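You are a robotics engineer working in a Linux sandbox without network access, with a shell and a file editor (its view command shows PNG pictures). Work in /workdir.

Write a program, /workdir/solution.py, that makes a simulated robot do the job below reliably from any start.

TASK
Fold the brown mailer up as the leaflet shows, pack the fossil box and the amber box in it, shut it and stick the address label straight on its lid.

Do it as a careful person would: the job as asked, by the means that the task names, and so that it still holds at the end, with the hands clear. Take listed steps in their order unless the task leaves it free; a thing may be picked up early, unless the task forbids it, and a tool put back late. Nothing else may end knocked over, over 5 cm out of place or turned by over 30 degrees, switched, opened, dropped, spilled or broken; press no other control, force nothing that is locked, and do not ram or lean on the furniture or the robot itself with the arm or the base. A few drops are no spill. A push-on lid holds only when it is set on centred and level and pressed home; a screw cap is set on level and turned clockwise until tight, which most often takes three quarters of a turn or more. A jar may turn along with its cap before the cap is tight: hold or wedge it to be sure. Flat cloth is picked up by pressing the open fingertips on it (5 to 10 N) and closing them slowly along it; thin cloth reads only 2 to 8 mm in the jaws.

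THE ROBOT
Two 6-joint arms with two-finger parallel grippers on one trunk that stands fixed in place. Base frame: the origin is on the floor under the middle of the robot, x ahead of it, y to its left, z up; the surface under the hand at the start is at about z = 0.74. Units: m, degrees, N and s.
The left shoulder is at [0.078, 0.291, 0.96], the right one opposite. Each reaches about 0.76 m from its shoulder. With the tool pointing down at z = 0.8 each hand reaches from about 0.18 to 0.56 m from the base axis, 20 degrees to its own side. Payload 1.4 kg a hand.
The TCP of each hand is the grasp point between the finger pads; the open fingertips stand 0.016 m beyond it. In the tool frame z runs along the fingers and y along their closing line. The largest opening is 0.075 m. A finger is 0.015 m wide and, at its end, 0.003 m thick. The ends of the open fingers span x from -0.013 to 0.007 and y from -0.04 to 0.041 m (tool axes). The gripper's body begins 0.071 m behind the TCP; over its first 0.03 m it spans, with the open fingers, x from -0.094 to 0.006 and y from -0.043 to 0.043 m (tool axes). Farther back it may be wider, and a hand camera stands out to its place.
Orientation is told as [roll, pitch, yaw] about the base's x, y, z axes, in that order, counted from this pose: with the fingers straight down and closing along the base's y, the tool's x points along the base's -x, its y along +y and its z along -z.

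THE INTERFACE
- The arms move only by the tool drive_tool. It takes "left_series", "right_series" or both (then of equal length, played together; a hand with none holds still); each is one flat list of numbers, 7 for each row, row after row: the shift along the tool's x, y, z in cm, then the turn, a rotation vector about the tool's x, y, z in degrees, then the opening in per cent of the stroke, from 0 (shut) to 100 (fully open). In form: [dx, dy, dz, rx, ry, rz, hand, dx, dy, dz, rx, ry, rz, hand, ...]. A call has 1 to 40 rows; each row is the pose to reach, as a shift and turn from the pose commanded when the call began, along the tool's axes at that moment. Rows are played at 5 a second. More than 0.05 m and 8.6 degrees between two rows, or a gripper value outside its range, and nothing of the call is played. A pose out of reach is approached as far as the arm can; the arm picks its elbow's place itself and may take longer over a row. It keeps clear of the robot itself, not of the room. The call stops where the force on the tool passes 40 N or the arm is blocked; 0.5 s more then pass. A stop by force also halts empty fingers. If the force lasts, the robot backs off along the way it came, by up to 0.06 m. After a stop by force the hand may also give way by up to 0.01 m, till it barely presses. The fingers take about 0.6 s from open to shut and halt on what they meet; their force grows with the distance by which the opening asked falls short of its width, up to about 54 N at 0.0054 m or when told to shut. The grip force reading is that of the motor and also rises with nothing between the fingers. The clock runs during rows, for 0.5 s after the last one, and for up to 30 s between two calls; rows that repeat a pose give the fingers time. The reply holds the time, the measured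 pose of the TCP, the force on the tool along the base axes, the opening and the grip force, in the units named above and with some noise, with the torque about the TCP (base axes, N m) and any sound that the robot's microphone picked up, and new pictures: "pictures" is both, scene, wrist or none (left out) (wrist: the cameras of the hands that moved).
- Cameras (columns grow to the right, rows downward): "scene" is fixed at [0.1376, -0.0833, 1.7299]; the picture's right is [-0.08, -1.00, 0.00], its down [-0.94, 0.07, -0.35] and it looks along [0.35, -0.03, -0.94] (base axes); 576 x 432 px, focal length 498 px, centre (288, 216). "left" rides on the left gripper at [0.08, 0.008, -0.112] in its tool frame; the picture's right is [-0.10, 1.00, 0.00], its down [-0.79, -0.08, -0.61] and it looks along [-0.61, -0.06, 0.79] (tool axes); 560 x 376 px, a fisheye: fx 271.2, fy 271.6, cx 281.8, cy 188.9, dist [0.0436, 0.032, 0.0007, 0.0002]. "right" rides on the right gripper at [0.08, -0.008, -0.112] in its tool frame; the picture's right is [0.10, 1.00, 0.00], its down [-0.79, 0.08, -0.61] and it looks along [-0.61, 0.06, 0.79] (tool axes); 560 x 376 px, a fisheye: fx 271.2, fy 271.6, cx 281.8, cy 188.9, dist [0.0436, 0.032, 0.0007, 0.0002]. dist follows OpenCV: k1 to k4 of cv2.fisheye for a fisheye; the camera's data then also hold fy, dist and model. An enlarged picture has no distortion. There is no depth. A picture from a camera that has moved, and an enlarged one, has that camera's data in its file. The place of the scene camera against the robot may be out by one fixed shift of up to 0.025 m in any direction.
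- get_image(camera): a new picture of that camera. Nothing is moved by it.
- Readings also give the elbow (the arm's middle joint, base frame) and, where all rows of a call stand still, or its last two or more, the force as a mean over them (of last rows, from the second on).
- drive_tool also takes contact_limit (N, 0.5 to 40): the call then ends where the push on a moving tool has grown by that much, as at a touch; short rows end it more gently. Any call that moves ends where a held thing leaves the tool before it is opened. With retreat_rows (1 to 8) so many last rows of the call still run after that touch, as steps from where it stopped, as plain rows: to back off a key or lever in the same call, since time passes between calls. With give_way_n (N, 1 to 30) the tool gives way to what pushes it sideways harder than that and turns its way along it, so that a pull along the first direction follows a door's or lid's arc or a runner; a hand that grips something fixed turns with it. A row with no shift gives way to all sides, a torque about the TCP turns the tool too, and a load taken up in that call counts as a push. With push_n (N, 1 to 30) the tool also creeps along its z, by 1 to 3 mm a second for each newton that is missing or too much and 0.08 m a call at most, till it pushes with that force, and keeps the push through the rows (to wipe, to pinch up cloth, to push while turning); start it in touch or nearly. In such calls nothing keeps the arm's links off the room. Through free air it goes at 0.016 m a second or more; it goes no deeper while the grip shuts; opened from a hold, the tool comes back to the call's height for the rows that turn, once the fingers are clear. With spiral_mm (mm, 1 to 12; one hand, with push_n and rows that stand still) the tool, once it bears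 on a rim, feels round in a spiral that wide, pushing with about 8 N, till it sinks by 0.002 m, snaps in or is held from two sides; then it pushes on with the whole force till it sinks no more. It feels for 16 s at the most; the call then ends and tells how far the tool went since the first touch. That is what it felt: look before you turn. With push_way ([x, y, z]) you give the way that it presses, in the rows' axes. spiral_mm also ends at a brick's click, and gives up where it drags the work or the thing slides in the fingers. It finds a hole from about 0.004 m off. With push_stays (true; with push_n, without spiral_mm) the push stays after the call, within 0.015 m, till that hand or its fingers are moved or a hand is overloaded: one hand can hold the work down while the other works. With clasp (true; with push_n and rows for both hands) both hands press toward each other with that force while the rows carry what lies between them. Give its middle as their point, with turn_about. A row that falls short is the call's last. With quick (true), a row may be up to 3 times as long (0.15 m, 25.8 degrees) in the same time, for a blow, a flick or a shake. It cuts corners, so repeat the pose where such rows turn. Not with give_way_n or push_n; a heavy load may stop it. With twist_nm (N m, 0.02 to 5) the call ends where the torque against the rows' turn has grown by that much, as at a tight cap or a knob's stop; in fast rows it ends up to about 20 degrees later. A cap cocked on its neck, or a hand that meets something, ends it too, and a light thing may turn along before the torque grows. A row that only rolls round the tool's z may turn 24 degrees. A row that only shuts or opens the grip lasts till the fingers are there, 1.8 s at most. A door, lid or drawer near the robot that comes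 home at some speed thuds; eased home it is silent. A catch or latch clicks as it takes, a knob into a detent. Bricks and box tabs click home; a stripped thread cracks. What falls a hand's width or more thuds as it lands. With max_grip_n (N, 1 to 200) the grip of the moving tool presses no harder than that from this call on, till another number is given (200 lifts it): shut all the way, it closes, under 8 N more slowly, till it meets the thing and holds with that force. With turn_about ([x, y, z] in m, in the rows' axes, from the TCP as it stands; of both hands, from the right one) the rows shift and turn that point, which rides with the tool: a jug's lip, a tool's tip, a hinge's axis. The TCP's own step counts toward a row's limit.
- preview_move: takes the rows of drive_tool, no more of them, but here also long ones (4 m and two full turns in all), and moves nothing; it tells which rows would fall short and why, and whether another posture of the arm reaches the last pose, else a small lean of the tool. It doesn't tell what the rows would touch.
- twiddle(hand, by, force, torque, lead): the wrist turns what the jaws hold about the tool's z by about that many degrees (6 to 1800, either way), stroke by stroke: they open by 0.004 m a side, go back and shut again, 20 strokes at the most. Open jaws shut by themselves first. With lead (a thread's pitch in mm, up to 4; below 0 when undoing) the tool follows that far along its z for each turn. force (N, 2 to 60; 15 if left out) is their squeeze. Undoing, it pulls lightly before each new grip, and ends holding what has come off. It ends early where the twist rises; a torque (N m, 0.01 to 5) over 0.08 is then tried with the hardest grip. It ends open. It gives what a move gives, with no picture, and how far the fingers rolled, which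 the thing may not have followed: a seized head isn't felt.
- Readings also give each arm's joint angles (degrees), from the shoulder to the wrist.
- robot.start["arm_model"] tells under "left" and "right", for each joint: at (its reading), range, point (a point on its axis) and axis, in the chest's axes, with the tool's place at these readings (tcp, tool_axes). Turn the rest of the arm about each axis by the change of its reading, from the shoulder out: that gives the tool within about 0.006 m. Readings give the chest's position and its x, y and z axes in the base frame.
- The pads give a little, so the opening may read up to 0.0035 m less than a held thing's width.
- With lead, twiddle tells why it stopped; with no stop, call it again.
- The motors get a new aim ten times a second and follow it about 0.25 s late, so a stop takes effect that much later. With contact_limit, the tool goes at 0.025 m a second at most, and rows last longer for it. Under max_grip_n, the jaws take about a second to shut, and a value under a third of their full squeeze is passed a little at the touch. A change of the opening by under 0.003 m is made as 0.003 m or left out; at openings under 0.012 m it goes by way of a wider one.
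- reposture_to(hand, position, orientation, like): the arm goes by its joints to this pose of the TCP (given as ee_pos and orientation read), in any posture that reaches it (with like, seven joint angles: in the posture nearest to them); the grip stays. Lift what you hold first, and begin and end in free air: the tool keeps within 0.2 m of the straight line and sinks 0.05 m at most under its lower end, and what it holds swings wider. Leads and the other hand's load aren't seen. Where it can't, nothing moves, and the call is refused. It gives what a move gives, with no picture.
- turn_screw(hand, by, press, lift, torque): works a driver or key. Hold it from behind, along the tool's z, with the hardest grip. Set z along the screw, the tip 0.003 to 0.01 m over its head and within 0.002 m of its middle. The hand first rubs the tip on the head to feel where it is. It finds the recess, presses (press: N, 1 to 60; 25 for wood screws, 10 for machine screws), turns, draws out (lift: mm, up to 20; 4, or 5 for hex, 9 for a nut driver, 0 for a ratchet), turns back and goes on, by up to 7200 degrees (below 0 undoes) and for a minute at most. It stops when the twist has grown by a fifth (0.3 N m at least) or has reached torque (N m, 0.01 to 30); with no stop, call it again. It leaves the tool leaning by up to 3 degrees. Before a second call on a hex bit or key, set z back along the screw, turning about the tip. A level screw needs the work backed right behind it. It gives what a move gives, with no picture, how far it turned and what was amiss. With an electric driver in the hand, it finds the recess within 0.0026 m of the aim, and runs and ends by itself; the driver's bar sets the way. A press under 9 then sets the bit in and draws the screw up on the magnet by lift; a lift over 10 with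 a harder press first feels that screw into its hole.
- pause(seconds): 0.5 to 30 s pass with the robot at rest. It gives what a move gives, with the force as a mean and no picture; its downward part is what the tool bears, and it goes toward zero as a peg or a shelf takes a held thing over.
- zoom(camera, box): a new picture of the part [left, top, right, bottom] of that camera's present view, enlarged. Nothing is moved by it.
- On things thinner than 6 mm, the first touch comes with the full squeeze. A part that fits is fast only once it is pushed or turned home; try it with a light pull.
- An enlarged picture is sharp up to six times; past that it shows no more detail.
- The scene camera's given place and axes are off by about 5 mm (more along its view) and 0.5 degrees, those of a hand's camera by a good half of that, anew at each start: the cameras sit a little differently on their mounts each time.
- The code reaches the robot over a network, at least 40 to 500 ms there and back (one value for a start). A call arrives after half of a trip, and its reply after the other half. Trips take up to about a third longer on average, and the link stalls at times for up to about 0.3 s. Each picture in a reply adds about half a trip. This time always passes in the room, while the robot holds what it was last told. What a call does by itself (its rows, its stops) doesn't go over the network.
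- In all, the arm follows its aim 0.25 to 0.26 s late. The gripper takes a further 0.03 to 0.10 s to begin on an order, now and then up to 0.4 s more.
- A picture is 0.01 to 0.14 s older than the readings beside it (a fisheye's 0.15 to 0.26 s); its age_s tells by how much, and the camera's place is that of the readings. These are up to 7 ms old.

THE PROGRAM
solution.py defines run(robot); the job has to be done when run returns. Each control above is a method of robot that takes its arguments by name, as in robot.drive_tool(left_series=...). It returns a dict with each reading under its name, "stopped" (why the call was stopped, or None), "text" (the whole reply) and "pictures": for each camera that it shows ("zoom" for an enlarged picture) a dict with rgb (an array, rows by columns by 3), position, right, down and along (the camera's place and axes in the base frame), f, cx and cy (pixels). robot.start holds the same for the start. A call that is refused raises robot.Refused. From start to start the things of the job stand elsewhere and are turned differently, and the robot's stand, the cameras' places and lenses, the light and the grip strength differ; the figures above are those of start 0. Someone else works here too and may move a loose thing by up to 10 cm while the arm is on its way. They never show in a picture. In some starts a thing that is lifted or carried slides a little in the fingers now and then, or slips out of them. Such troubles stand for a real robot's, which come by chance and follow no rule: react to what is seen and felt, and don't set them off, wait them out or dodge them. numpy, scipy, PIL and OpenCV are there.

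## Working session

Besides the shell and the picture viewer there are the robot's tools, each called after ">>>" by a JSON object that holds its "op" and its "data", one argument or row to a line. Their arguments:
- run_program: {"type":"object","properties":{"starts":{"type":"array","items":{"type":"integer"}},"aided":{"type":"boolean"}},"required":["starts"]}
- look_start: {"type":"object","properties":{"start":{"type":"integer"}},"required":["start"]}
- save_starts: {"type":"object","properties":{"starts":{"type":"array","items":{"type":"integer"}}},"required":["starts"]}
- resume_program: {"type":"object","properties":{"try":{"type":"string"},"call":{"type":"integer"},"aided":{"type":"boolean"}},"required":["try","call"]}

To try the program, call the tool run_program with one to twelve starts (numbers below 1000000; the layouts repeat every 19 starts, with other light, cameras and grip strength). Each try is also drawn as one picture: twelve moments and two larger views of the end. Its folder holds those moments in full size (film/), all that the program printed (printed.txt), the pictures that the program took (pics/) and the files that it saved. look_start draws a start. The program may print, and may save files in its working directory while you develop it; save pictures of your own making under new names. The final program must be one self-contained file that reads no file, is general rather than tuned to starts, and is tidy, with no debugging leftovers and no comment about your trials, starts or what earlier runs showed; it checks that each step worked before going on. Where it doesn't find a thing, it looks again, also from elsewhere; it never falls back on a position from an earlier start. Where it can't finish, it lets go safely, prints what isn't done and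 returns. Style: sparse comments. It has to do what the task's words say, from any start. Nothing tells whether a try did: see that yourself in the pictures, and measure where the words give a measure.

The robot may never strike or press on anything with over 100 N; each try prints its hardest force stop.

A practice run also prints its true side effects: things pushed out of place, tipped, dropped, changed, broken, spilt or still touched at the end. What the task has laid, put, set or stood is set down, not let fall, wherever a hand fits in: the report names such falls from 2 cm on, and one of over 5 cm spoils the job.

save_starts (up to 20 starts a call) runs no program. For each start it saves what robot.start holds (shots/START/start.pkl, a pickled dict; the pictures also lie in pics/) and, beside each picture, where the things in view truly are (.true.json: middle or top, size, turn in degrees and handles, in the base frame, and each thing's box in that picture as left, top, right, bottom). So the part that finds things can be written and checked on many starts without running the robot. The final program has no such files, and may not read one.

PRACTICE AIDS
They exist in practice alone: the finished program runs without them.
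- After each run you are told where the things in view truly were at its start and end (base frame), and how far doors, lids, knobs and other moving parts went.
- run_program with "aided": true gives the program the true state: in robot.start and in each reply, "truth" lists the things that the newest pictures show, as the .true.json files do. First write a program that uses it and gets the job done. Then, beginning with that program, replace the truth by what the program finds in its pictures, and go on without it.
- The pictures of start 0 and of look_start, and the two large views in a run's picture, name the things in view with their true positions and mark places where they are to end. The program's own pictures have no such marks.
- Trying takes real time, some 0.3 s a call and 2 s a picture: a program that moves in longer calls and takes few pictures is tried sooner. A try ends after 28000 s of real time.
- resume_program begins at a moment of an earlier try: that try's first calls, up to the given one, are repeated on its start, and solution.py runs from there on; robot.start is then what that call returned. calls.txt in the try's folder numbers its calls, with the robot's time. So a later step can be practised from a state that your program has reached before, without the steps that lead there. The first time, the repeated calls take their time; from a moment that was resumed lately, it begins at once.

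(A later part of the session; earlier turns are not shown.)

View /workdir/tmp/a.png

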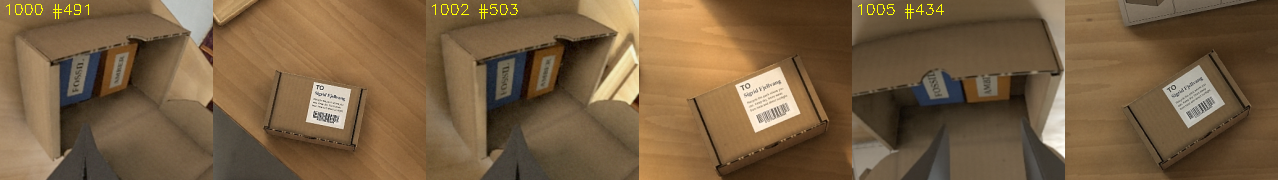

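>>> {"op": "run_program", "data": {
  "starts": [1012,1013,1014,1015,1016,1017,1018,1031,1032,1033,1034,1037],
  "aided": false
}}

```text
start 1012: the program ran to its end; ended at 1358 s after 471 calls; force stops 0; side effects: none; picture: runs/103_start1012/film.png
truly, at the start (base frame, m): brown mailer middle [0.4, -0.051, 0.741], turned -121.0 degrees; fossil box middle [0.503, 0.306, 0.753], turned -79.0 degrees; brown mailer inside top [0.403, -0.053, 0.743], turned -121.0 degrees; amber box middle [0.409, 0.287, 0.753], turned -79.0 degrees; address label middle [0.451, -0.375, 0.815], turned -85.0 degrees; brown mailer left front ear middle [0.384, 0.082, 0.741], turned to -0.0 degrees (shut 90.0, open 0.0); brown mailer right wall top middle [0.324, -0.178, 0.741], turned to 0.0 degrees (shut 90.0, open 0.0); swap tray middle [0.456, 0.297, 0.746], turned -79.0 degrees; brown mailer right outer wall middle [0.341, -0.15, 0.741], turned to -0.0 degrees (shut 90.0, open 0.0); brown mailer right inner wall middle [0.307, -0.206, 0.741], turned to 0.0 degrees (shut 90.0, open 0.0); brown mailer right front ear middle [0.275, -0.1, 0.741], turned to -0.0 degrees (shut 90.0, open 0.0); brown mailer left inner wall middle [0.492, 0.104, 0.741], turned to 0.0 degrees (shut 90.0, open 0.0); brown mailer left wall top middle [0.476, 0.077, 0.741], turned to 0.0 degrees (shut 90.0, open 0.0); brown mailer left outer wall middle [0.459, 0.048, 0.741], turned to -0.0 degrees (shut 90.0, open 0.0); brown mailer right back ear middle [0.416, -0.184, 0.741], turned to 0.0 degrees (shut 90.0, open 0.0); brown mailer front wall middle [0.328, -0.008, 0.741], turned to 0.0 degrees (shut 90.0, open 0.0)
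truly, at the end (base frame, m): brown mailer middle [0.412, 0.014, 0.741], turned -61.0 degrees; address label middle [0.424, -0.003, 0.8], turned -60.0 degrees; label feeder middle [0.496, -0.371, 0.777], turned -85.0 degrees; swap tray middle [0.456, 0.297, 0.746], turned -79.0 degrees
truly, parts that move: brown mailer left front ear turns from 90 (shut) to 0 (open) degrees: -0 at the start, -0 to 146.3 on the way, 89.5 at the end; brown mailer right wall top turns from 90 (shut) to 0 (open) degrees: 0 at the start, 0 to 98.9 on the way, 81.4 at the end; brown mailer right outer wall turns from 90 (shut) to 0 (open) degrees: -0 at the start, -0 to 90.4 on the way, 89.6 at the end; brown mailer right inner wall turns from 90 (shut) to 0 (open) degrees: 0 at the start, -3.1 to 111.9 on the way, 97.9 at the end; brown mailer right front ear turns from 90 (shut) to 0 (open) degrees: -0 at the start, -2 to 147.2 on the way, 89.5 at the end; brown mailer left inner wall turns from 90 (shut) to 0 (open) degrees: 0 at the start, -4.3 to 110.8 on the way, 97.3 at the end; brown mailer left wall top turns from 90 (shut) to 0 (open) degrees: 0 at the start, -0.2 to 99 on the way, 82 at the end; brown mailer left outer wall turns from 90 (shut) to 0 (open) degrees: -0 at the start, -0 to 90.5 on the way, 89.6 at the end
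The mailer is folded, packed, shut and labelled.

start 1013: the program ran to its end; ended at 1417 s after 501 calls; force stops 0; side effects: none; picture: runs/103_start1013/film.png
truly, at the start (base frame, m): brown mailer middle [0.313, 0.094, 0.741], turned -62.0 degrees; fossil box middle [0.307, 0.371, 0.753], turned 81.0 degrees; brown mailer inside top [0.316, 0.096, 0.743], turned -62.0 degrees; amber box middle [0.402, 0.355, 0.753], turned 81.0 degrees; address label middle [0.344, -0.268, 0.815], turned -69.0 degrees; brown mailer right front ear middle [0.291, -0.038, 0.741], turned to -0.0 degrees (shut 90.0, open 0.0); brown mailer left inner wall middle [0.227, 0.253, 0.741], turned to 0.0 degrees (shut 90.0, open 0.0); brown mailer left wall top middle [0.242, 0.225, 0.741], turned to 0.0 degrees (shut 90.0, open 0.0); brown mailer front wall middle [0.239, 0.055, 0.741], turned to 0.0 degrees (shut 90.0, open 0.0); brown mailer left back ear middle [0.335, 0.226, 0.741], turned to 0.0 degrees (shut 90.0, open 0.0); brown mailer left outer wall middle [0.258, 0.196, 0.741], turned to -0.0 degrees (shut 90.0, open 0.0); brown mailer right outer wall middle [0.367, -0.008, 0.741], turned to -0.0 degrees (shut 90.0, open 0.0); brown mailer right wall top middle [0.383, -0.037, 0.741], turned to 0.0 degrees (shut 90.0, open 0.0); swap tray middle [0.354, 0.363, 0.746], turned 81.0 degrees; brown mailer right inner wall middle [0.398, -0.065, 0.741], turned to 0.0 degrees (shut 90.0, open 0.0); brown mailer left lid wing middle [0.413, 0.257, 0.741], turned to 0.0 degrees (shut 90.0, open 0.0)
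truly, at the end (base frame, m): brown mailer middle [0.417, 0.051, 0.741], turned -62.0 degrees; address label middle [0.429, 0.036, 0.8], turned -62.0 degrees; swap tray middle [0.355, 0.363, 0.746], turned 81.0 degrees; label feeder middle [0.386, -0.252, 0.777], turned -69.0 degrees; yellow t-shirt middle [0.556, -0.475, 0.785], its own corners (two of the hem, then the upper outer ends) [[0.554, -0.538, 0.747], [0.551, -0.486, 0.746], [0.652, -0.419, 0.746], [0.473, -0.524, 0.746]], the middle of its top edge [0.58, -0.422, 0.761], 16% lying open; washing trug middle [0.56, -0.477, 0.775], turned -90.0 degrees
truly, parts that move: brown mailer right front ear turns from 90 (shut) to 0 (open) degrees: -0 at the start, -1.3 to 155.8 on the way, 89.5 at the end; brown mailer left inner wall turns from 90 (shut) to 0 (open) degrees: 0 at the start, -2.6 to 112.9 on the way, 97.5 at the end; brown mailer left wall top turns from 90 (shut) to 0 (open) degrees: 0 at the start, -0.2 to 99.4 on the way, 81.7 at the end; brown mailer front wall turns from 90 (shut) to 0 (open) degrees: 0 at the start, 0 to 93.7 on the way, 89.4 at the end; brown mailer left back ear turns from 90 (shut) to 0 (open) degrees: 0 at the start, -22 to 144.5 on the way, 89.5 at the end; brown mailer left outer wall turns from 90 (shut) to 0 (open) degrees: -0 at the start, -0 to 90.4 on the way, 89.6 at the end; brown mailer right outer wall turns from 90 (shut) to 0 (open) degrees: -0 at the start, -0.1 to 90.7 on the way, 89.6 at the end; brown mailer right wall top turns from 90 (shut) to 0 (open) degrees: 0 at the start, 0 to 98.1 on the way, 80.9 at the end
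The mailer is folded, packed, shut and labelled.

start 1014: the program ran to its end; ended at 1389 s after 502 calls; force stops 0; side effects: none; picture: runs/103_start1014/film.png
truly, at the start (base frame, m): brown mailer middle [0.242, -0.012, 0.741], turned -76.0 degrees; fossil box middle [0.417, 0.287, 0.753], turned 159.0 degrees; brown mailer inside top [0.246, -0.011, 0.743], turned -76.0 degrees; amber box middle [0.451, 0.376, 0.753], turned 159.0 degrees; address label middle [0.383, -0.359, 0.815], turned -83.0 degrees; brown mailer right outer wall middle [0.271, -0.124, 0.741], turned to -0.0 degrees (shut 90.0, open 0.0); brown mailer back wall middle [0.323, 0.009, 0.741], turned to -0.0 degrees (shut 90.0, open 0.0); brown mailer left lid wing middle [0.379, 0.123, 0.741], turned to 0.0 degrees (shut 90.0, open 0.0); brown mailer right back ear middle [0.348, -0.094, 0.741], turned to 0.0 degrees (shut 90.0, open 0.0); brown mailer right wall top middle [0.279, -0.155, 0.741], turned to 0.0 degrees (shut 90.0, open 0.0); brown mailer front wall middle [0.161, -0.033, 0.741], turned to 0.0 degrees (shut 90.0, open 0.0); brown mailer right front ear middle [0.189, -0.135, 0.741], turned to -0.0 degrees (shut 90.0, open 0.0); brown mailer left back ear middle [0.295, 0.112, 0.741], turned to 0.0 degrees (shut 90.0, open 0.0); brown mailer right inner wall middle [0.287, -0.187, 0.741], turned to 0.0 degrees (shut 90.0, open 0.0); swap tray middle [0.434, 0.332, 0.746], turned 159.0 degrees; brown mailer right lid wing middle [0.427, -0.063, 0.741], turned to 0.0 degrees (shut 90.0, open 0.0)
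truly, at the end (base frame, m): address label middle [0.406, 0.022, 0.8], turned -59.0 degrees; label feeder middle [0.428, -0.354, 0.777], turned -83.0 degrees; yellow t-shirt middle [0.556, -0.525, 0.785], its own corners (two of the hem, then the upper outer ends) [[0.554, -0.588, 0.747], [0.551, -0.536, 0.746], [0.652, -0.469, 0.746], [0.473, -0.574, 0.746]], the middle of its top edge [0.58, -0.472, 0.761], 16% lying open; swap tray middle [0.434, 0.331, 0.746], turned 159.0 degrees; washing trug middle [0.56, -0.527, 0.775], turned -90.0 degrees
truly, parts that move: brown mailer right outer wall turns from 90 (shut) to 0 (open) degrees: -0 at the start, -0 to 90.5 on the way, 89.6 at the end; brown mailer back wall turns from 90 (shut) to 0 (open) degrees: -0 at the start, -0 to 145.4 on the way, 91.1 at the end; brown mailer left lid wing turns from 90 (shut) to 0 (open) degrees: 0 at the start, 0 to 159.6 on the way, 95.6 at the end; brown mailer right back ear turns from 90 (shut) to 0 (open) degrees: 0 at the start, -21.1 to 154.5 on the way, 89.5 at the end; brown mailer right wall top turns from 90 (shut) to 0 (open) degrees: 0 at the start, 0 to 99.2 on the way, 81.1 at the end; brown mailer front wall turns from 90 (shut) to 0 (open) degrees: 0 at the start, 0 to 93.8 on the way, 89.3 at the end; brown mailer right front ear turns from 90 (shut) to 0 (open) degrees: -0 at the start, -0 to 152.6 on the way, 89.5 at the end; brown mailer left back ear turns from 90 (shut) to 0 (open) degrees: 0 at the start, -21.1 to 152.3 on the way, 89.5 at the end
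The mailer is folded, packed, shut and labelled.

start 1015: the program ran to its end; ended at 1357 s after 493 calls; force stops 1, the hardest at 40 N; side effects: none; picture: runs/103_start1015/film.png
truly, at the start (base frame, m): brown mailer middle [0.336, -0.003, 0.741], turned -83.0 degrees; fossil box middle [0.473, 0.338, 0.753], turned 25.0 degrees; brown mailer inside top [0.34, -0.003, 0.743], turned -83.0 degrees; amber box middle [0.513, 0.251, 0.753], turned 25.0 degrees; address label middle [0.447, -0.294, 0.815], turned -124.0 degrees; brown mailer left wall top middle [0.318, 0.144, 0.741], turned to 0.0 degrees (shut 90.0, open 0.0); brown mailer left outer wall middle [0.322, 0.111, 0.741], turned to -0.0 degrees (shut 90.0, open 0.0); brown mailer left inner wall middle [0.314, 0.176, 0.741], turned to 0.0 degrees (shut 90.0, open 0.0); brown mailer right outer wall middle [0.35, -0.118, 0.741], turned to -0.0 degrees (shut 90.0, open 0.0); brown mailer right front ear middle [0.268, -0.119, 0.741], turned to -0.0 degrees (shut 90.0, open 0.0); brown mailer right wall top middle [0.354, -0.151, 0.741], turned to 0.0 degrees (shut 90.0, open 0.0); brown mailer right inner wall middle [0.358, -0.183, 0.741], turned to 0.0 degrees (shut 90.0, open 0.0); brown mailer left front ear middle [0.242, 0.092, 0.741], turned to -0.0 degrees (shut 90.0, open 0.0); brown mailer left back ear middle [0.405, 0.112, 0.741], turned to 0.0 degrees (shut 90.0, open 0.0); brown mailer right back ear middle [0.431, -0.099, 0.741], turned to 0.0 degrees (shut 90.0, open 0.0); brown mailer front wall middle [0.254, -0.013, 0.741], turned to 0.0 degrees (shut 90.0, open 0.0)
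truly, at the end (base frame, m): brown mailer middle [0.407, 0.019, 0.742], turned -60.0 degrees; fossil box middle [0.424, -0.007, 0.752], turned 27.0 degrees; amber box middle [0.401, 0.047, 0.752], turned 26.0 degrees; address label middle [0.447, -0.294, 0.815], turned -124.0 degrees; label feeder middle [0.484, -0.319, 0.777], turned -124.0 degrees; yellow t-shirt middle [0.606, -0.525, 0.785], its own corners (two of the hem, then the upper outer ends) [[0.604, -0.588, 0.747], [0.601, -0.536, 0.746], [0.702, -0.469, 0.746], [0.523, -0.574, 0.746]], the middle of its top edge [0.63, -0.472, 0.761], 16% lying open
truly, parts that move: brown mailer left wall top turns from 90 (shut) to 0 (open) degrees: 0 at the start, 0 to 97.4 on the way, 80.5 at the end; brown mailer left outer wall turns from 90 (shut) to 0 (open) degrees: -0 at the start, -0 to 90.5 on the way, 89.6 at the end; brown mailer left inner wall turns from 90 (shut) to 0 (open) degrees: 0 at the start, -3.9 to 112.2 on the way, 98.7 at the end; brown mailer right outer wall turns from 90 (shut) to 0 (open) degrees: -0 at the start, -0 to 90.5 on the way, 89.6 at the end; brown mailer right front ear turns from 90 (shut) to 0 (open) degrees: -0 at the start, -0 to 143.5 on the way, 89.5 at the end; brown mailer right wall top turns from 90 (shut) to 0 (open) degrees: 0 at the start, -0.1 to 99 on the way, 95 at the end; brown mailer right inner wall turns from 90 (shut) to 0 (open) degrees: 0 at the start, -4 to 107.2 on the way, 85.4 at the end; brown mailer left front ear turns from 90 (shut) to 0 (open) degrees: -0 at the start, -1.8 to 154.4 on the way, 89.5 at the end
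sticking the label on: [ 398. -272.  863.] is out of reach for the right arm
sticking the label on: [ 398. -272.  863.] is out of reach for the right arm
sticking the label on: [ 398. -272.  863.] is out of reach for the right arm
Gave up: sticking the label on.
Not done: sticking the label on

start 1016: the program ran to its end; ended at 1590 s after 523 calls; force stops 0; side effects: none; picture: runs/103_start1016/film.png
truly, at the start (base frame, m): brown mailer middle [0.462, 0.128, 0.741], turned -85.0 degrees; fossil box middle [0.604, 0.326, 0.753], turned -169.0 degrees; brown mailer inside top [0.466, 0.129, 0.743], turned -85.0 degrees; amber box middle [0.586, 0.42, 0.753], turned -169.0 degrees; address label middle [0.502, -0.253, 0.815], turned -50.0 degrees; brown mailer left front ear middle [0.371, 0.228, 0.741], turned to -0.0 degrees (shut 90.0, open 0.0); brown mailer left wall top middle [0.45, 0.276, 0.741], turned to 0.0 degrees (shut 90.0, open 0.0); brown mailer left outer wall middle [0.452, 0.244, 0.741], turned to -0.0 degrees (shut 90.0, open 0.0); brown mailer left inner wall middle [0.447, 0.308, 0.741], turned to 0.0 degrees (shut 90.0, open 0.0); brown mailer front wall middle [0.379, 0.122, 0.741], turned to 0.0 degrees (shut 90.0, open 0.0); brown mailer right front ear middle [0.388, 0.016, 0.741], turned to -0.0 degrees (shut 90.0, open 0.0); brown mailer left back ear middle [0.535, 0.241, 0.741], turned to 0.0 degrees (shut 90.0, open 0.0); brown mailer right wall top middle [0.474, -0.019, 0.741], turned to 0.0 degrees (shut 90.0, open 0.0); brown mailer right inner wall middle [0.476, -0.052, 0.741], turned to 0.0 degrees (shut 90.0, open 0.0); brown mailer right outer wall middle [0.471, 0.013, 0.741], turned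 to -0.0 degrees (shut 90.0, open 0.0); brown mailer back wall middle [0.545, 0.135, 0.741], turned to -0.0 degrees (shut 90.0, open 0.0)
truly, at the end (base frame, m): address label middle [0.442, 0.041, 0.8], turned -62.0 degrees
truly, parts that move: brown mailer left front ear turns from 90 (shut) to 0 (open) degrees: -0 at the start, -0 to 155 on the way, 89.5 at the end; brown mailer left wall top turns from 90 (shut) to 0 (open) degrees: 0 at the start, -0.1 to 99.1 on the way, 80.9 at the end; brown mailer left outer wall turns from 90 (shut) to 0 (open) degrees: -0 at the start, -0 to 90.5 on the way, 89.6 at the end; brown mailer left inner wall turns from 90 (shut) to 0 (open) degrees: 0 at the start, -3.6 to 113.1 on the way, 98.4 at the end; brown mailer front wall turns from 90 (shut) to 0 (open) degrees: 0 at the start, 0 to 92.4 on the way, 89.3 at the end; brown mailer right front ear turns from 90 (shut) to 0 (open) degrees: -0 at the start, -1.4 to 149.8 on the way, 89.5 at the end; brown mailer left back ear turns from 90 (shut) to 0 (open) degrees: 0 at the start, -21.3 to 150.9 on the way, 89.5 at the end; brown mailer right wall top turns from 90 (shut) to 0 (open) degrees: 0 at the start, 0 to 98.9 on the way, 85 at the end
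The mailer is folded, packed, shut and labelled.

start 1017: the program ran to its end; ended at 1373 s after 475 calls; force stops 0; side effects: none; picture: runs/103_start1017/film.png
truly, at the start (base frame, m): brown mailer middle [0.338, 0.067, 0.741], turned -110.0 degrees; fossil box middle [0.455, 0.383, 0.753], turned -79.0 degrees; brown mailer inside top [0.342, 0.065, 0.743], turned -110.0 degrees; amber box middle [0.361, 0.365, 0.753], turned -79.0 degrees; address label middle [0.397, -0.241, 0.815], turned -89.0 degrees; brown mailer right outer wall middle [0.299, -0.042, 0.741], turned to -0.0 degrees (shut 90.0, open 0.0); brown mailer right wall top middle [0.288, -0.073, 0.741], turned to 0.0 degrees (shut 90.0, open 0.0); brown mailer right front ear middle [0.225, -0.005, 0.741], turned to -0.0 degrees (shut 90.0, open 0.0); brown mailer right inner wall middle [0.277, -0.103, 0.741], turned to 0.0 degrees (shut 90.0, open 0.0); brown mailer right back ear middle [0.379, -0.061, 0.741], turned to 0.0 degrees (shut 90.0, open 0.0); brown mailer front wall middle [0.26, 0.095, 0.741], turned to 0.0 degrees (shut 90.0, open 0.0); brown mailer back wall middle [0.417, 0.039, 0.741], turned to -0.0 degrees (shut 90.0, open 0.0); brown mailer left front ear middle [0.296, 0.194, 0.741], turned to -0.0 degrees (shut 90.0, open 0.0); brown mailer left inner wall middle [0.399, 0.237, 0.741], turned to 0.0 degrees (shut 90.0, open 0.0); brown mailer right lid wing middle [0.462, -0.08, 0.741], turned to 0.0 degrees (shut 90.0, open 0.0); brown mailer left wall top middle [0.388, 0.206, 0.741], turned to 0.0 degrees (shut 90.0, open 0.0)
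truly, at the end (base frame, m): address label middle [0.424, 0.051, 0.8], turned -61.0 degrees; swap tray middle [0.408, 0.375, 0.746], turned -79.0 degrees; yellow t-shirt middle [0.556, -0.475, 0.785], its own corners (two of the hem, then the upper outer ends) [[0.554, -0.538, 0.747], [0.551, -0.486, 0.746], [0.652, -0.419, 0.746], [0.473, -0.524, 0.746]], the middle of its top edge [0.58, -0.422, 0.761], 16% lying open; washing trug middle [0.56, -0.477, 0.775], turned -90.0 degrees
truly, parts that move: brown mailer right outer wall turns from 90 (shut) to 0 (open) degrees: -0 at the start, -0 to 90.4 on the way, 89.6 at the end; brown mailer right wall top turns from 90 (shut) to 0 (open) degrees: 0 at the start, 0 to 98.6 on the way, 81.4 at the end; brown mailer right front ear turns from 90 (shut) to 0 (open) degrees: -0 at the start, -1.3 to 151.8 on the way, 89.5 at the end; brown mailer right inner wall turns from 90 (shut) to 0 (open) degrees: 0 at the start, -3.2 to 111.2 on the way, 97.8 at the end; brown mailer right back ear turns from 90 (shut) to 0 (open) degrees: 0 at the start, -20.3 to 149.7 on the way, 89.5 at the end; brown mailer front wall turns from 90 (shut) to 0 (open) degrees: 0 at the start, 0 to 96.7 on the way, 89.4 at the end; brown mailer back wall turns from 90 (shut) to 0 (open) degrees: -0 at the start, -0 to 145.1 on the way, 91.1 at the end; brown mailer left front ear turns from 90 (shut) to 0 (open) degrees: -0 at the start, -0 to 146 on the way, 89.5 at the end
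The mailer is folded, packed, shut and labelled.

start 1018: the program ran to its end; ended at 1479 s after 491 calls; force stops 0; side effects: none; picture: runs/103_start1018/film.png
truly, at the start (base frame, m): brown mailer middle [0.329, -0.05, 0.741], turned -71.0 degrees; fossil box middle [0.481, 0.287, 0.753], turned 1.0 degrees; brown mailer inside top [0.333, -0.048, 0.743], turned -71.0 degrees; amber box middle [0.483, 0.191, 0.753], turned 1.0 degrees; address label middle [0.415, -0.375, 0.815], turned -83.0 degrees; brown mailer right front ear middle [0.285, -0.176, 0.741], turned to -0.0 degrees (shut 90.0, open 0.0); brown mailer right outer wall middle [0.366, -0.159, 0.741], turned to -0.0 degrees (shut 90.0, open 0.0); brown mailer front wall middle [0.25, -0.076, 0.741], turned to 0.0 degrees (shut 90.0, open 0.0); brown mailer right wall top middle [0.376, -0.19, 0.741], turned to 0.0 degrees (shut 90.0, open 0.0); brown mailer right inner wall middle [0.387, -0.221, 0.741], turned to 0.0 degrees (shut 90.0, open 0.0); brown mailer right back ear middle [0.441, -0.124, 0.741], turned to 0.0 degrees (shut 90.0, open 0.0); brown mailer back wall middle [0.408, -0.023, 0.741], turned to -0.0 degrees (shut 90.0, open 0.0); brown mailer left front ear middle [0.217, 0.025, 0.741], turned to -0.0 degrees (shut 90.0, open 0.0); brown mailer left outer wall middle [0.292, 0.06, 0.741], turned to -0.0 degrees (shut 90.0, open 0.0); brown mailer right lid wing middle [0.517, -0.088, 0.741], turned to 0.0 degrees (shut 90.0, open 0.0); brown mailer left back ear middle [0.373, 0.077, 0.741], turned to 0.0 degrees (shut 90.0, open 0.0)
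truly, at the end (base frame, m): brown mailer middle [0.366, -0.017, 0.741], turned -48.0 degrees; fossil box middle [0.39, -0.038, 0.751], turned 41.0 degrees; amber box middle [0.353, 0.01, 0.751], turned 41.0 degrees; address label middle [0.415, -0.375, 0.815], turned -83.0 degrees; label feeder middle [0.46, -0.37, 0.777], turned -83.0 degrees
truly, parts that move: brown mailer right front ear turns from 90 (shut) to 0 (open) degrees: -0 at the start, -0 to 151.9 on the way, 89.5 at the end; brown mailer right outer wall turns from 90 (shut) to 0 (open) degrees: -0 at the start, -0 to 90.4 on the way, 89.6 at the end; brown mailer front wall turns from 90 (shut) to 0 (open) degrees: 0 at the start, 0 to 94.3 on the way, 90.9 at the end; brown mailer right wall top turns from 90 (shut) to 0 (open) degrees: 0 at the start, -0.2 to 99.2 on the way, 86.9 at the end; brown mailer right inner wall turns from 90 (shut) to 0 (open) degrees: 0 at the start, -3.1 to 113.5 on the way, 93.2 at the end; brown mailer right back ear turns from 90 (shut) to 0 (open) degrees: 0 at the start, -24.7 to 147.9 on the way, 89.5 at the end; brown mailer back wall turns from 90 (shut) to 0 (open) degrees: -0 at the start, -0 to 146.7 on the way, 91.2 at the end; brown mailer left front ear turns from 90 (shut) to 0 (open) degrees: -0 at the start, -2.4 to 152.4 on the way, 89.5 at the end
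packing the amber box: the amber box is not where it was
Gave up: shutting the lid.
Not done: shutting the lid, sticking the label on

start 1031: the program ran to its end; ended at 1393 s after 468 calls; force stops 0; side effects: none; picture: runs/103_start1031/film.png
truly, at the start (base frame, m): brown mailer middle [0.4, -0.051, 0.741], turned -121.0 degrees; fossil box middle [0.503, 0.306, 0.753], turned -79.0 degrees; brown mailer inside top [0.403, -0.053, 0.743], turned -121.0 degrees; amber box middle [0.409, 0.287, 0.753], turned -79.0 degrees; address label middle [0.451, -0.375, 0.815], turned -85.0 degrees; brown mailer right outer wall middle [0.341, -0.15, 0.741], turned to -0.0 degrees (shut 90.0, open 0.0); brown mailer right front ear middle [0.275, -0.1, 0.741], turned to -0.0 degrees (shut 90.0, open 0.0); brown mailer right wall top middle [0.324, -0.178, 0.741], turned to 0.0 degrees (shut 90.0, open 0.0); brown mailer right inner wall middle [0.307, -0.206, 0.741], turned to 0.0 degrees (shut 90.0, open 0.0); brown mailer front wall middle [0.328, -0.008, 0.741], turned to 0.0 degrees (shut 90.0, open 0.0); brown mailer right back ear middle [0.416, -0.184, 0.741], turned to 0.0 degrees (shut 90.0, open 0.0); brown mailer left front ear middle [0.384, 0.082, 0.741], turned to -0.0 degrees (shut 90.0, open 0.0); swap tray middle [0.456, 0.297, 0.746], turned -79.0 degrees; brown mailer back wall middle [0.472, -0.094, 0.741], turned to -0.0 degrees (shut 90.0, open 0.0); brown mailer left inner wall middle [0.492, 0.104, 0.741], turned to 0.0 degrees (shut 90.0, open 0.0); brown mailer left wall top middle [0.476, 0.077, 0.741], turned to 0.0 degrees (shut 90.0, open 0.0)
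truly, at the end (base frame, m): brown mailer middle [0.41, 0.014, 0.741], turned -60.0 degrees; address label middle [0.425, 0.003, 0.8], turned -60.0 degrees; label feeder middle [0.497, -0.371, 0.777], turned -85.0 degrees; swap tray middle [0.456, 0.297, 0.746], turned -79.0 degrees
truly, parts that move: brown mailer right outer wall turns from 90 (shut) to 0 (open) degrees: -0 at the start, -0 to 90.4 on the way, 89.6 at the end; brown mailer right front ear turns from 90 (shut) to 0 (open) degrees: -0 at the start, -2.1 to 144.8 on the way, 89.5 at the end; brown mailer right wall top turns from 90 (shut) to 0 (open) degrees: 0 at the start, 0 to 98.7 on the way, 80.7 at the end; brown mailer right inner wall turns from 90 (shut) to 0 (open) degrees: 0 at the start, -3.6 to 113.1 on the way, 98.5 at the end; brown mailer front wall turns from 90 (shut) to 0 (open) degrees: 0 at the start, 0 to 95.2 on the way, 89.3 at the end; brown mailer right back ear turns from 90 (shut) to 0 (open) degrees: 0 at the start, -22.1 to 154.6 on the way, 89.5 at the end; brown mailer left front ear turns from 90 (shut) to 0 (open) degrees: -0 at the start, -0 to 146.4 on the way, 89.5 at the end; brown mailer back wall turns from 90 (shut) to 0 (open) degrees: -0 at the start, -0 to 145.7 on the way, 91.1 at the end
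The mailer is folded, packed, shut and labelled.

start 1032: the program ran to its end; ended at 764 s after 275 calls; force stops 1, the hardest at 40 N; side effects: none; picture: runs/103_start1032/film.png
truly, at the start (base frame, m): brown mailer middle [0.313, 0.094, 0.741], turned -62.0 degrees; fossil box middle [0.307, 0.371, 0.753], turned 81.0 degrees; brown mailer inside top [0.316, 0.096, 0.743], turned -62.0 degrees; amber box middle [0.402, 0.355, 0.753], turned 81.0 degrees; address label middle [0.344, -0.268, 0.815], turned -69.0 degrees; brown mailer right front ear middle [0.291, -0.038, 0.741], turned to -0.0 degrees (shut 90.0, open 0.0); brown mailer left inner wall middle [0.227, 0.253, 0.741], turned to 0.0 degrees (shut 90.0, open 0.0); brown mailer front wall middle [0.239, 0.055, 0.741], turned to 0.0 degrees (shut 90.0, open 0.0); brown mailer left wall top middle [0.242, 0.225, 0.741], turned to 0.0 degrees (shut 90.0, open 0.0); brown mailer right outer wall middle [0.367, -0.008, 0.741], turned to -0.0 degrees (shut 90.0, open 0.0); brown mailer left outer wall middle [0.258, 0.196, 0.741], turned to -0.0 degrees (shut 90.0, open 0.0); brown mailer left back ear middle [0.335, 0.226, 0.741], turned to 0.0 degrees (shut 90.0, open 0.0); swap tray middle [0.354, 0.363, 0.746], turned 81.0 degrees; brown mailer right wall top middle [0.383, -0.037, 0.741], turned to 0.0 degrees (shut 90.0, open 0.0); brown mailer right inner wall middle [0.398, -0.065, 0.741], turned to 0.0 degrees (shut 90.0, open 0.0); brown mailer left lid wing middle [0.413, 0.257, 0.741], turned to 0.0 degrees (shut 90.0, open 0.0)
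truly, at the end (base frame, m): brown mailer middle [0.471, 0.065, 0.742], turned -113.0 degrees; fossil box middle [0.308, 0.378, 0.753], turned 86.0 degrees; brown mailer inside top [0.475, 0.063, 0.743], turned -113.0 degrees; amber box middle [0.404, 0.37, 0.753], turned 86.0 degrees; address label middle [0.344, -0.268, 0.815], turned -69.0 degrees; swap tray middle [0.356, 0.375, 0.746], turned 86.0 degrees; label feeder middle [0.386, -0.252, 0.777], turned -69.0 degrees; yellow t-shirt middle [0.556, -0.475, 0.785], its own corners (two of the hem, then the upper outer ends) [[0.554, -0.538, 0.747], [0.551, -0.486, 0.746], [0.652, -0.419, 0.746], [0.473, -0.524, 0.746]], the middle of its top edge [0.58, -0.422, 0.761], 16% lying open; washing trug middle [0.56, -0.477, 0.775], turned -90.0 degrees
truly, parts that move: brown mailer right front ear turns from 90 (shut) to 0 (open) degrees: -0 at the start, -1.4 to 151.3 on the way, 90.4 at the end; brown mailer left inner wall turns from 90 (shut) to 0 (open) degrees: 0 at the start, 0 to 0.3 on the way, 0 at the end; brown mailer front wall turns from 90 (shut) to 0 (open) degrees: 0 at the start, 0 to 97.2 on the way, 51 at the end; brown mailer left wall top turns from 90 (shut) to 0 (open) degrees: 0 at the start, -0.2 to 0.6 on the way, 0.1 at the end; brown mailer right outer wall turns from 90 (shut) to 0 (open) degrees: -0 at the start, -0 to 2.8 on the way, -0 at the end; brown mailer left outer wall turns from 90 (shut) to 0 (open) degrees: -0 at the start, -0 to 2.7 on the way, 0.4 at the end; brown mailer left back ear turns from 90 (shut) to 0 (open) degrees: 0 at the start, -21.3 to 0 on the way, -8.8 at the end; brown mailer right wall top turns from 90 (shut) to 0 (open) degrees: 0 at the start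, 0 to 0.6 on the way, 0.5 at the end
rolling the right side wall: the fingers hold 0.0 mm
rolling the right side wall: the fingers hold 0.0 mm
rolling the right side wall: stopped in row 6 (right hand): the force on the tool passed its limit at 40 N (the readings are from after the stop); the commanded pose is now the measured one
rolling the right side wall: the fingers hold 0.0 mm
Gave up: rolling the right side wall.
Not done: folding the first side, folding the second side, packing the boxes, folding the wings and the tuck flap, shutting the lid, sticking the label on

start 1033: the program ran to its end; ended at 1427 s after 523 calls; force stops 0; side effects: none; picture: runs/103_start1033/film.png
truly, at the start (base frame, m): brown mailer middle [0.242, -0.012, 0.741], turned -76.0 degrees; fossil box middle [0.417, 0.287, 0.753], turned 159.0 degrees; brown mailer inside top [0.246, -0.011, 0.743], turned -76.0 degrees; amber box middle [0.451, 0.376, 0.753], turned 159.0 degrees; address label middle [0.383, -0.359, 0.815], turned -83.0 degrees; brown mailer right back ear middle [0.348, -0.094, 0.741], turned to 0.0 degrees (shut 90.0, open 0.0); brown mailer right outer wall middle [0.271, -0.124, 0.741], turned to -0.0 degrees (shut 90.0, open 0.0); brown mailer right wall top middle [0.279, -0.155, 0.741], turned to 0.0 degrees (shut 90.0, open 0.0); brown mailer right inner wall middle [0.287, -0.187, 0.741], turned to 0.0 degrees (shut 90.0, open 0.0); brown mailer left lid wing middle [0.379, 0.123, 0.741], turned to 0.0 degrees (shut 90.0, open 0.0); brown mailer right lid wing middle [0.427, -0.063, 0.741], turned to 0.0 degrees (shut 90.0, open 0.0); brown mailer back wall middle [0.323, 0.009, 0.741], turned to -0.0 degrees (shut 90.0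, open 0.0); brown mailer left back ear middle [0.295, 0.112, 0.741], turned to 0.0 degrees (shut 90.0, open 0.0); brown mailer right front ear middle [0.189, -0.135, 0.741], turned to -0.0 degrees (shut 90.0, open 0.0); swap tray middle [0.434, 0.332, 0.746], turned 159.0 degrees; brown mailer lid middle [0.402, 0.03, 0.741], turned to -0.0 degrees (shut 90.0, open 0.0)
truly, at the end (base frame, m): address label middle [0.413, 0.025, 0.8], turned -58.0 degrees; label feeder middle [0.428, -0.354, 0.777], turned -83.0 degrees; yellow t-shirt middle [0.556, -0.525, 0.785], its own corners (two of the hem, then the upper outer ends) [[0.554, -0.588, 0.747], [0.551, -0.536, 0.746], [0.652, -0.469, 0.746], [0.473, -0.574, 0.746]], the middle of its top edge [0.58, -0.472, 0.761], 16% lying open; swap tray middle [0.434, 0.332, 0.746], turned 159.0 degrees; washing trug middle [0.56, -0.527, 0.775], turned -90.0 degrees
truly, parts that move: brown mailer right back ear turns from 90 (shut) to 0 (open) degrees: 0 at the start, -22.8 to 139.1 on the way, 89.5 at the end; brown mailer right outer wall turns from 90 (shut) to 0 (open) degrees: -0 at the start, -0 to 90.4 on the way, 89.6 at the end; brown mailer right wall top turns from 90 (shut) to 0 (open) degrees: 0 at the start, -0.3 to 99.2 on the way, 82.2 at the end; brown mailer right inner wall turns from 90 (shut) to 0 (open) degrees: 0 at the start, -4.4 to 110.4 on the way, 97.1 at the end; brown mailer left lid wing turns from 90 (shut) to 0 (open) degrees: 0 at the start, 0 to 149.7 on the way, 89.5 at the end; brown mailer right lid wing turns from 90 (shut) to 0 (open) degrees: 0 at the start, -2.6 to 154.9 on the way, 92.7 at the end; brown mailer back wall turns from 90 (shut) to 0 (open) degrees: -0 at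 the start, -0 to 146 on the way, 91 at the end; brown mailer left back ear turns from 90 (shut) to 0 (open) degrees: 0 at the start, -22.8 to 149.8 on the way, 89.5 at the end
The mailer is folded, packed, shut and labelled.

start 1034: the program ran to its end; ended at 1276 s after 415 calls; force stops 0; side effects: none; picture: runs/103_start1034/film.png
truly, at the start (base frame, m): brown mailer middle [0.336, -0.003, 0.741], turned -83.0 degrees; fossil box middle [0.473, 0.338, 0.753], turned 25.0 degrees; brown mailer inside top [0.34, -0.003, 0.743], turned -83.0 degrees; amber box middle [0.513, 0.251, 0.753], turned 25.0 degrees; address label middle [0.447, -0.294, 0.815], turned -124.0 degrees; brown mailer left inner wall middle [0.314, 0.176, 0.741], turned to 0.0 degrees (shut 90.0, open 0.0); brown mailer left wall top middle [0.318, 0.144, 0.741], turned to 0.0 degrees (shut 90.0, open 0.0); brown mailer front wall middle [0.254, -0.013, 0.741], turned to 0.0 degrees (shut 90.0, open 0.0); brown mailer right front ear middle [0.268, -0.119, 0.741], turned to -0.0 degrees (shut 90.0, open 0.0); brown mailer left outer wall middle [0.322, 0.111, 0.741], turned to -0.0 degrees (shut 90.0, open 0.0); brown mailer left back ear middle [0.405, 0.112, 0.741], turned to 0.0 degrees (shut 90.0, open 0.0); brown mailer right outer wall middle [0.35, -0.118, 0.741], turned to -0.0 degrees (shut 90.0, open 0.0); brown mailer right wall top middle [0.354, -0.151, 0.741], turned to 0.0 degrees (shut 90.0, open 0.0); brown mailer left front ear middle [0.242, 0.092, 0.741], turned to -0.0 degrees (shut 90.0, open 0.0); brown mailer left lid wing middle [0.489, 0.112, 0.741], turned to 0.0 degrees (shut 90.0, open 0.0); brown mailer right inner wall middle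 [0.358, -0.183, 0.741], turned to 0.0 degrees (shut 90.0, open 0.0)
truly, at the end (base frame, m): brown mailer middle [0.39, 0.026, 0.741], turned -97.0 degrees; fossil box middle [0.388, -0.001, 0.751], turned -9.0 degrees; brown mailer inside top [0.394, 0.025, 0.743], turned -97.0 degrees; amber box middle [0.513, 0.251, 0.753], turned 25.0 degrees; address label middle [0.447, -0.294, 0.815], turned -124.0 degrees; label feeder middle [0.484, -0.319, 0.777], turned -124.0 degrees; yellow t-shirt middle [0.606, -0.525, 0.785], its own corners (two of the hem, then the upper outer ends) [[0.604, -0.588, 0.747], [0.601, -0.536, 0.746], [0.702, -0.469, 0.746], [0.523, -0.574, 0.746]], the middle of its top edge [0.63, -0.472, 0.761], 16% lying open
truly, parts that move: brown mailer left inner wall turns from 90 (shut) to 0 (open) degrees: 0 at the start, -2.4 to 113.5 on the way, 98.6 at the end; brown mailer left wall top turns from 90 (shut) to 0 (open) degrees: 0 at the start, 0 to 95.5 on the way, 80.6 at the end; brown mailer front wall turns from 90 (shut) to 0 (open) degrees: 0 at the start, 0 to 92.1 on the way, 90.5 at the end; brown mailer right front ear turns from 90 (shut) to 0 (open) degrees: -0 at the start, -0 to 142.4 on the way, 89.5 at the end; brown mailer left outer wall turns from 90 (shut) to 0 (open) degrees: -0 at the start, -0 to 90.6 on the way, 89.6 at the end; brown mailer left back ear turns from 90 (shut) to 0 (open) degrees: 0 at the start, -18.9 to 152.5 on the way, 89.5 at the end; brown mailer right outer wall turns from 90 (shut) to 0 (open) degrees: -0 at the start, -0.1 to 90.4 on the way, 89.6 at the end; brown mailer right wall top turns from 90 (shut) to 0 (open) degrees: 0 at the start, -0.1 to 99 on the way, 81.2 at the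 end
packing the amber box: the amber box is not where it was
packing the amber box: the amber box is not where it was
packing the amber box: the amber box is not where it was
packing the amber box: the amber box is not where it was
packing the amber box: the amber box is not where it was
Gave up: packing the amber box.
Not done: packing the boxes, folding the wings and the tuck flap, shutting the lid, sticking the label on

start 1037: the program ran to its end; ended at 1397 s after 485 calls; force stops 0; side effects: none; picture: runs/103_start1037/film.png
truly, at the start (base frame, m): brown mailer middle [0.329, -0.05, 0.741], turned -71.0 degrees; fossil box middle [0.481, 0.287, 0.753], turned 1.0 degrees; brown mailer inside top [0.333, -0.048, 0.743], turned -71.0 degrees; amber box middle [0.483, 0.191, 0.753], turned 1.0 degrees; address label middle [0.415, -0.375, 0.815], turned -83.0 degrees; brown mailer right front ear middle [0.285, -0.176, 0.741], turned to -0.0 degrees (shut 90.0, open 0.0); brown mailer right outer wall middle [0.366, -0.159, 0.741], turned to -0.0 degrees (shut 90.0, open 0.0); brown mailer right wall top middle [0.376, -0.19, 0.741], turned to 0.0 degrees (shut 90.0, open 0.0); brown mailer front wall middle [0.25, -0.076, 0.741], turned to 0.0 degrees (shut 90.0, open 0.0); brown mailer right inner wall middle [0.387, -0.221, 0.741], turned to 0.0 degrees (shut 90.0, open 0.0); brown mailer right back ear middle [0.441, -0.124, 0.741], turned to 0.0 degrees (shut 90.0, open 0.0); brown mailer back wall middle [0.408, -0.023, 0.741], turned to -0.0 degrees (shut 90.0, open 0.0); brown mailer left front ear middle [0.217, 0.025, 0.741], turned to -0.0 degrees (shut 90.0, open 0.0); brown mailer left outer wall middle [0.292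, 0.06, 0.741], turned to -0.0 degrees (shut 90.0, open 0.0); brown mailer right lid wing middle [0.517, -0.088, 0.741], turned to 0.0 degrees (shut 90.0, open 0.0); label feeder middle [0.46, -0.37, 0.777], turned -83.0 degrees
truly, at the end (base frame, m): brown mailer middle [0.397, 0.011, 0.741], turned -62.0 degrees; address label middle [0.418, 0.002, 0.801], turned -61.0 degrees; label feeder middle [0.46, -0.37, 0.777], turned -83.0 degrees; yellow t-shirt middle [0.606, -0.575, 0.785], its own corners (two of the hem, then the upper outer ends) [[0.604, -0.638, 0.747], [0.601, -0.586, 0.746], [0.702, -0.519, 0.746], [0.523, -0.624, 0.746]], the middle of its top edge [0.63, -0.522, 0.761], 16% lying open
truly, parts that move: brown mailer right front ear turns from 90 (shut) to 0 (open) degrees: -0 at the start, -0 to 154.5 on the way, 89.5 at the end; brown mailer right outer wall turns from 90 (shut) to 0 (open) degrees: -0 at the start, -0 to 90.4 on the way, 89.6 at the end; brown mailer right wall top turns from 90 (shut) to 0 (open) degrees: 0 at the start, -0.2 to 99 on the way, 93.9 at the end; brown mailer front wall turns from 90 (shut) to 0 (open) degrees: 0 at the start, 0 to 94.6 on the way, 89.2 at the end; brown mailer right inner wall turns from 90 (shut) to 0 (open) degrees: 0 at the start, -2.5 to 111.7 on the way, 85.4 at the end; brown mailer right back ear turns from 90 (shut) to 0 (open) degrees: 0 at the start, -22.9 to 134.8 on the way, 89.5 at the end; brown mailer back wall turns from 90 (shut) to 0 (open) degrees: -0 at the start, -0 to 146 on the way, 91.2 at the end; brown mailer left front ear turns from 90 (shut) to 0 (open) degrees: -0 at the start, -1.7 to 148.8 on the way, 89.5 at the end
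packing the amber box: the amber box is not where it was
The mailer is folded, packed, shut and labelled.
```

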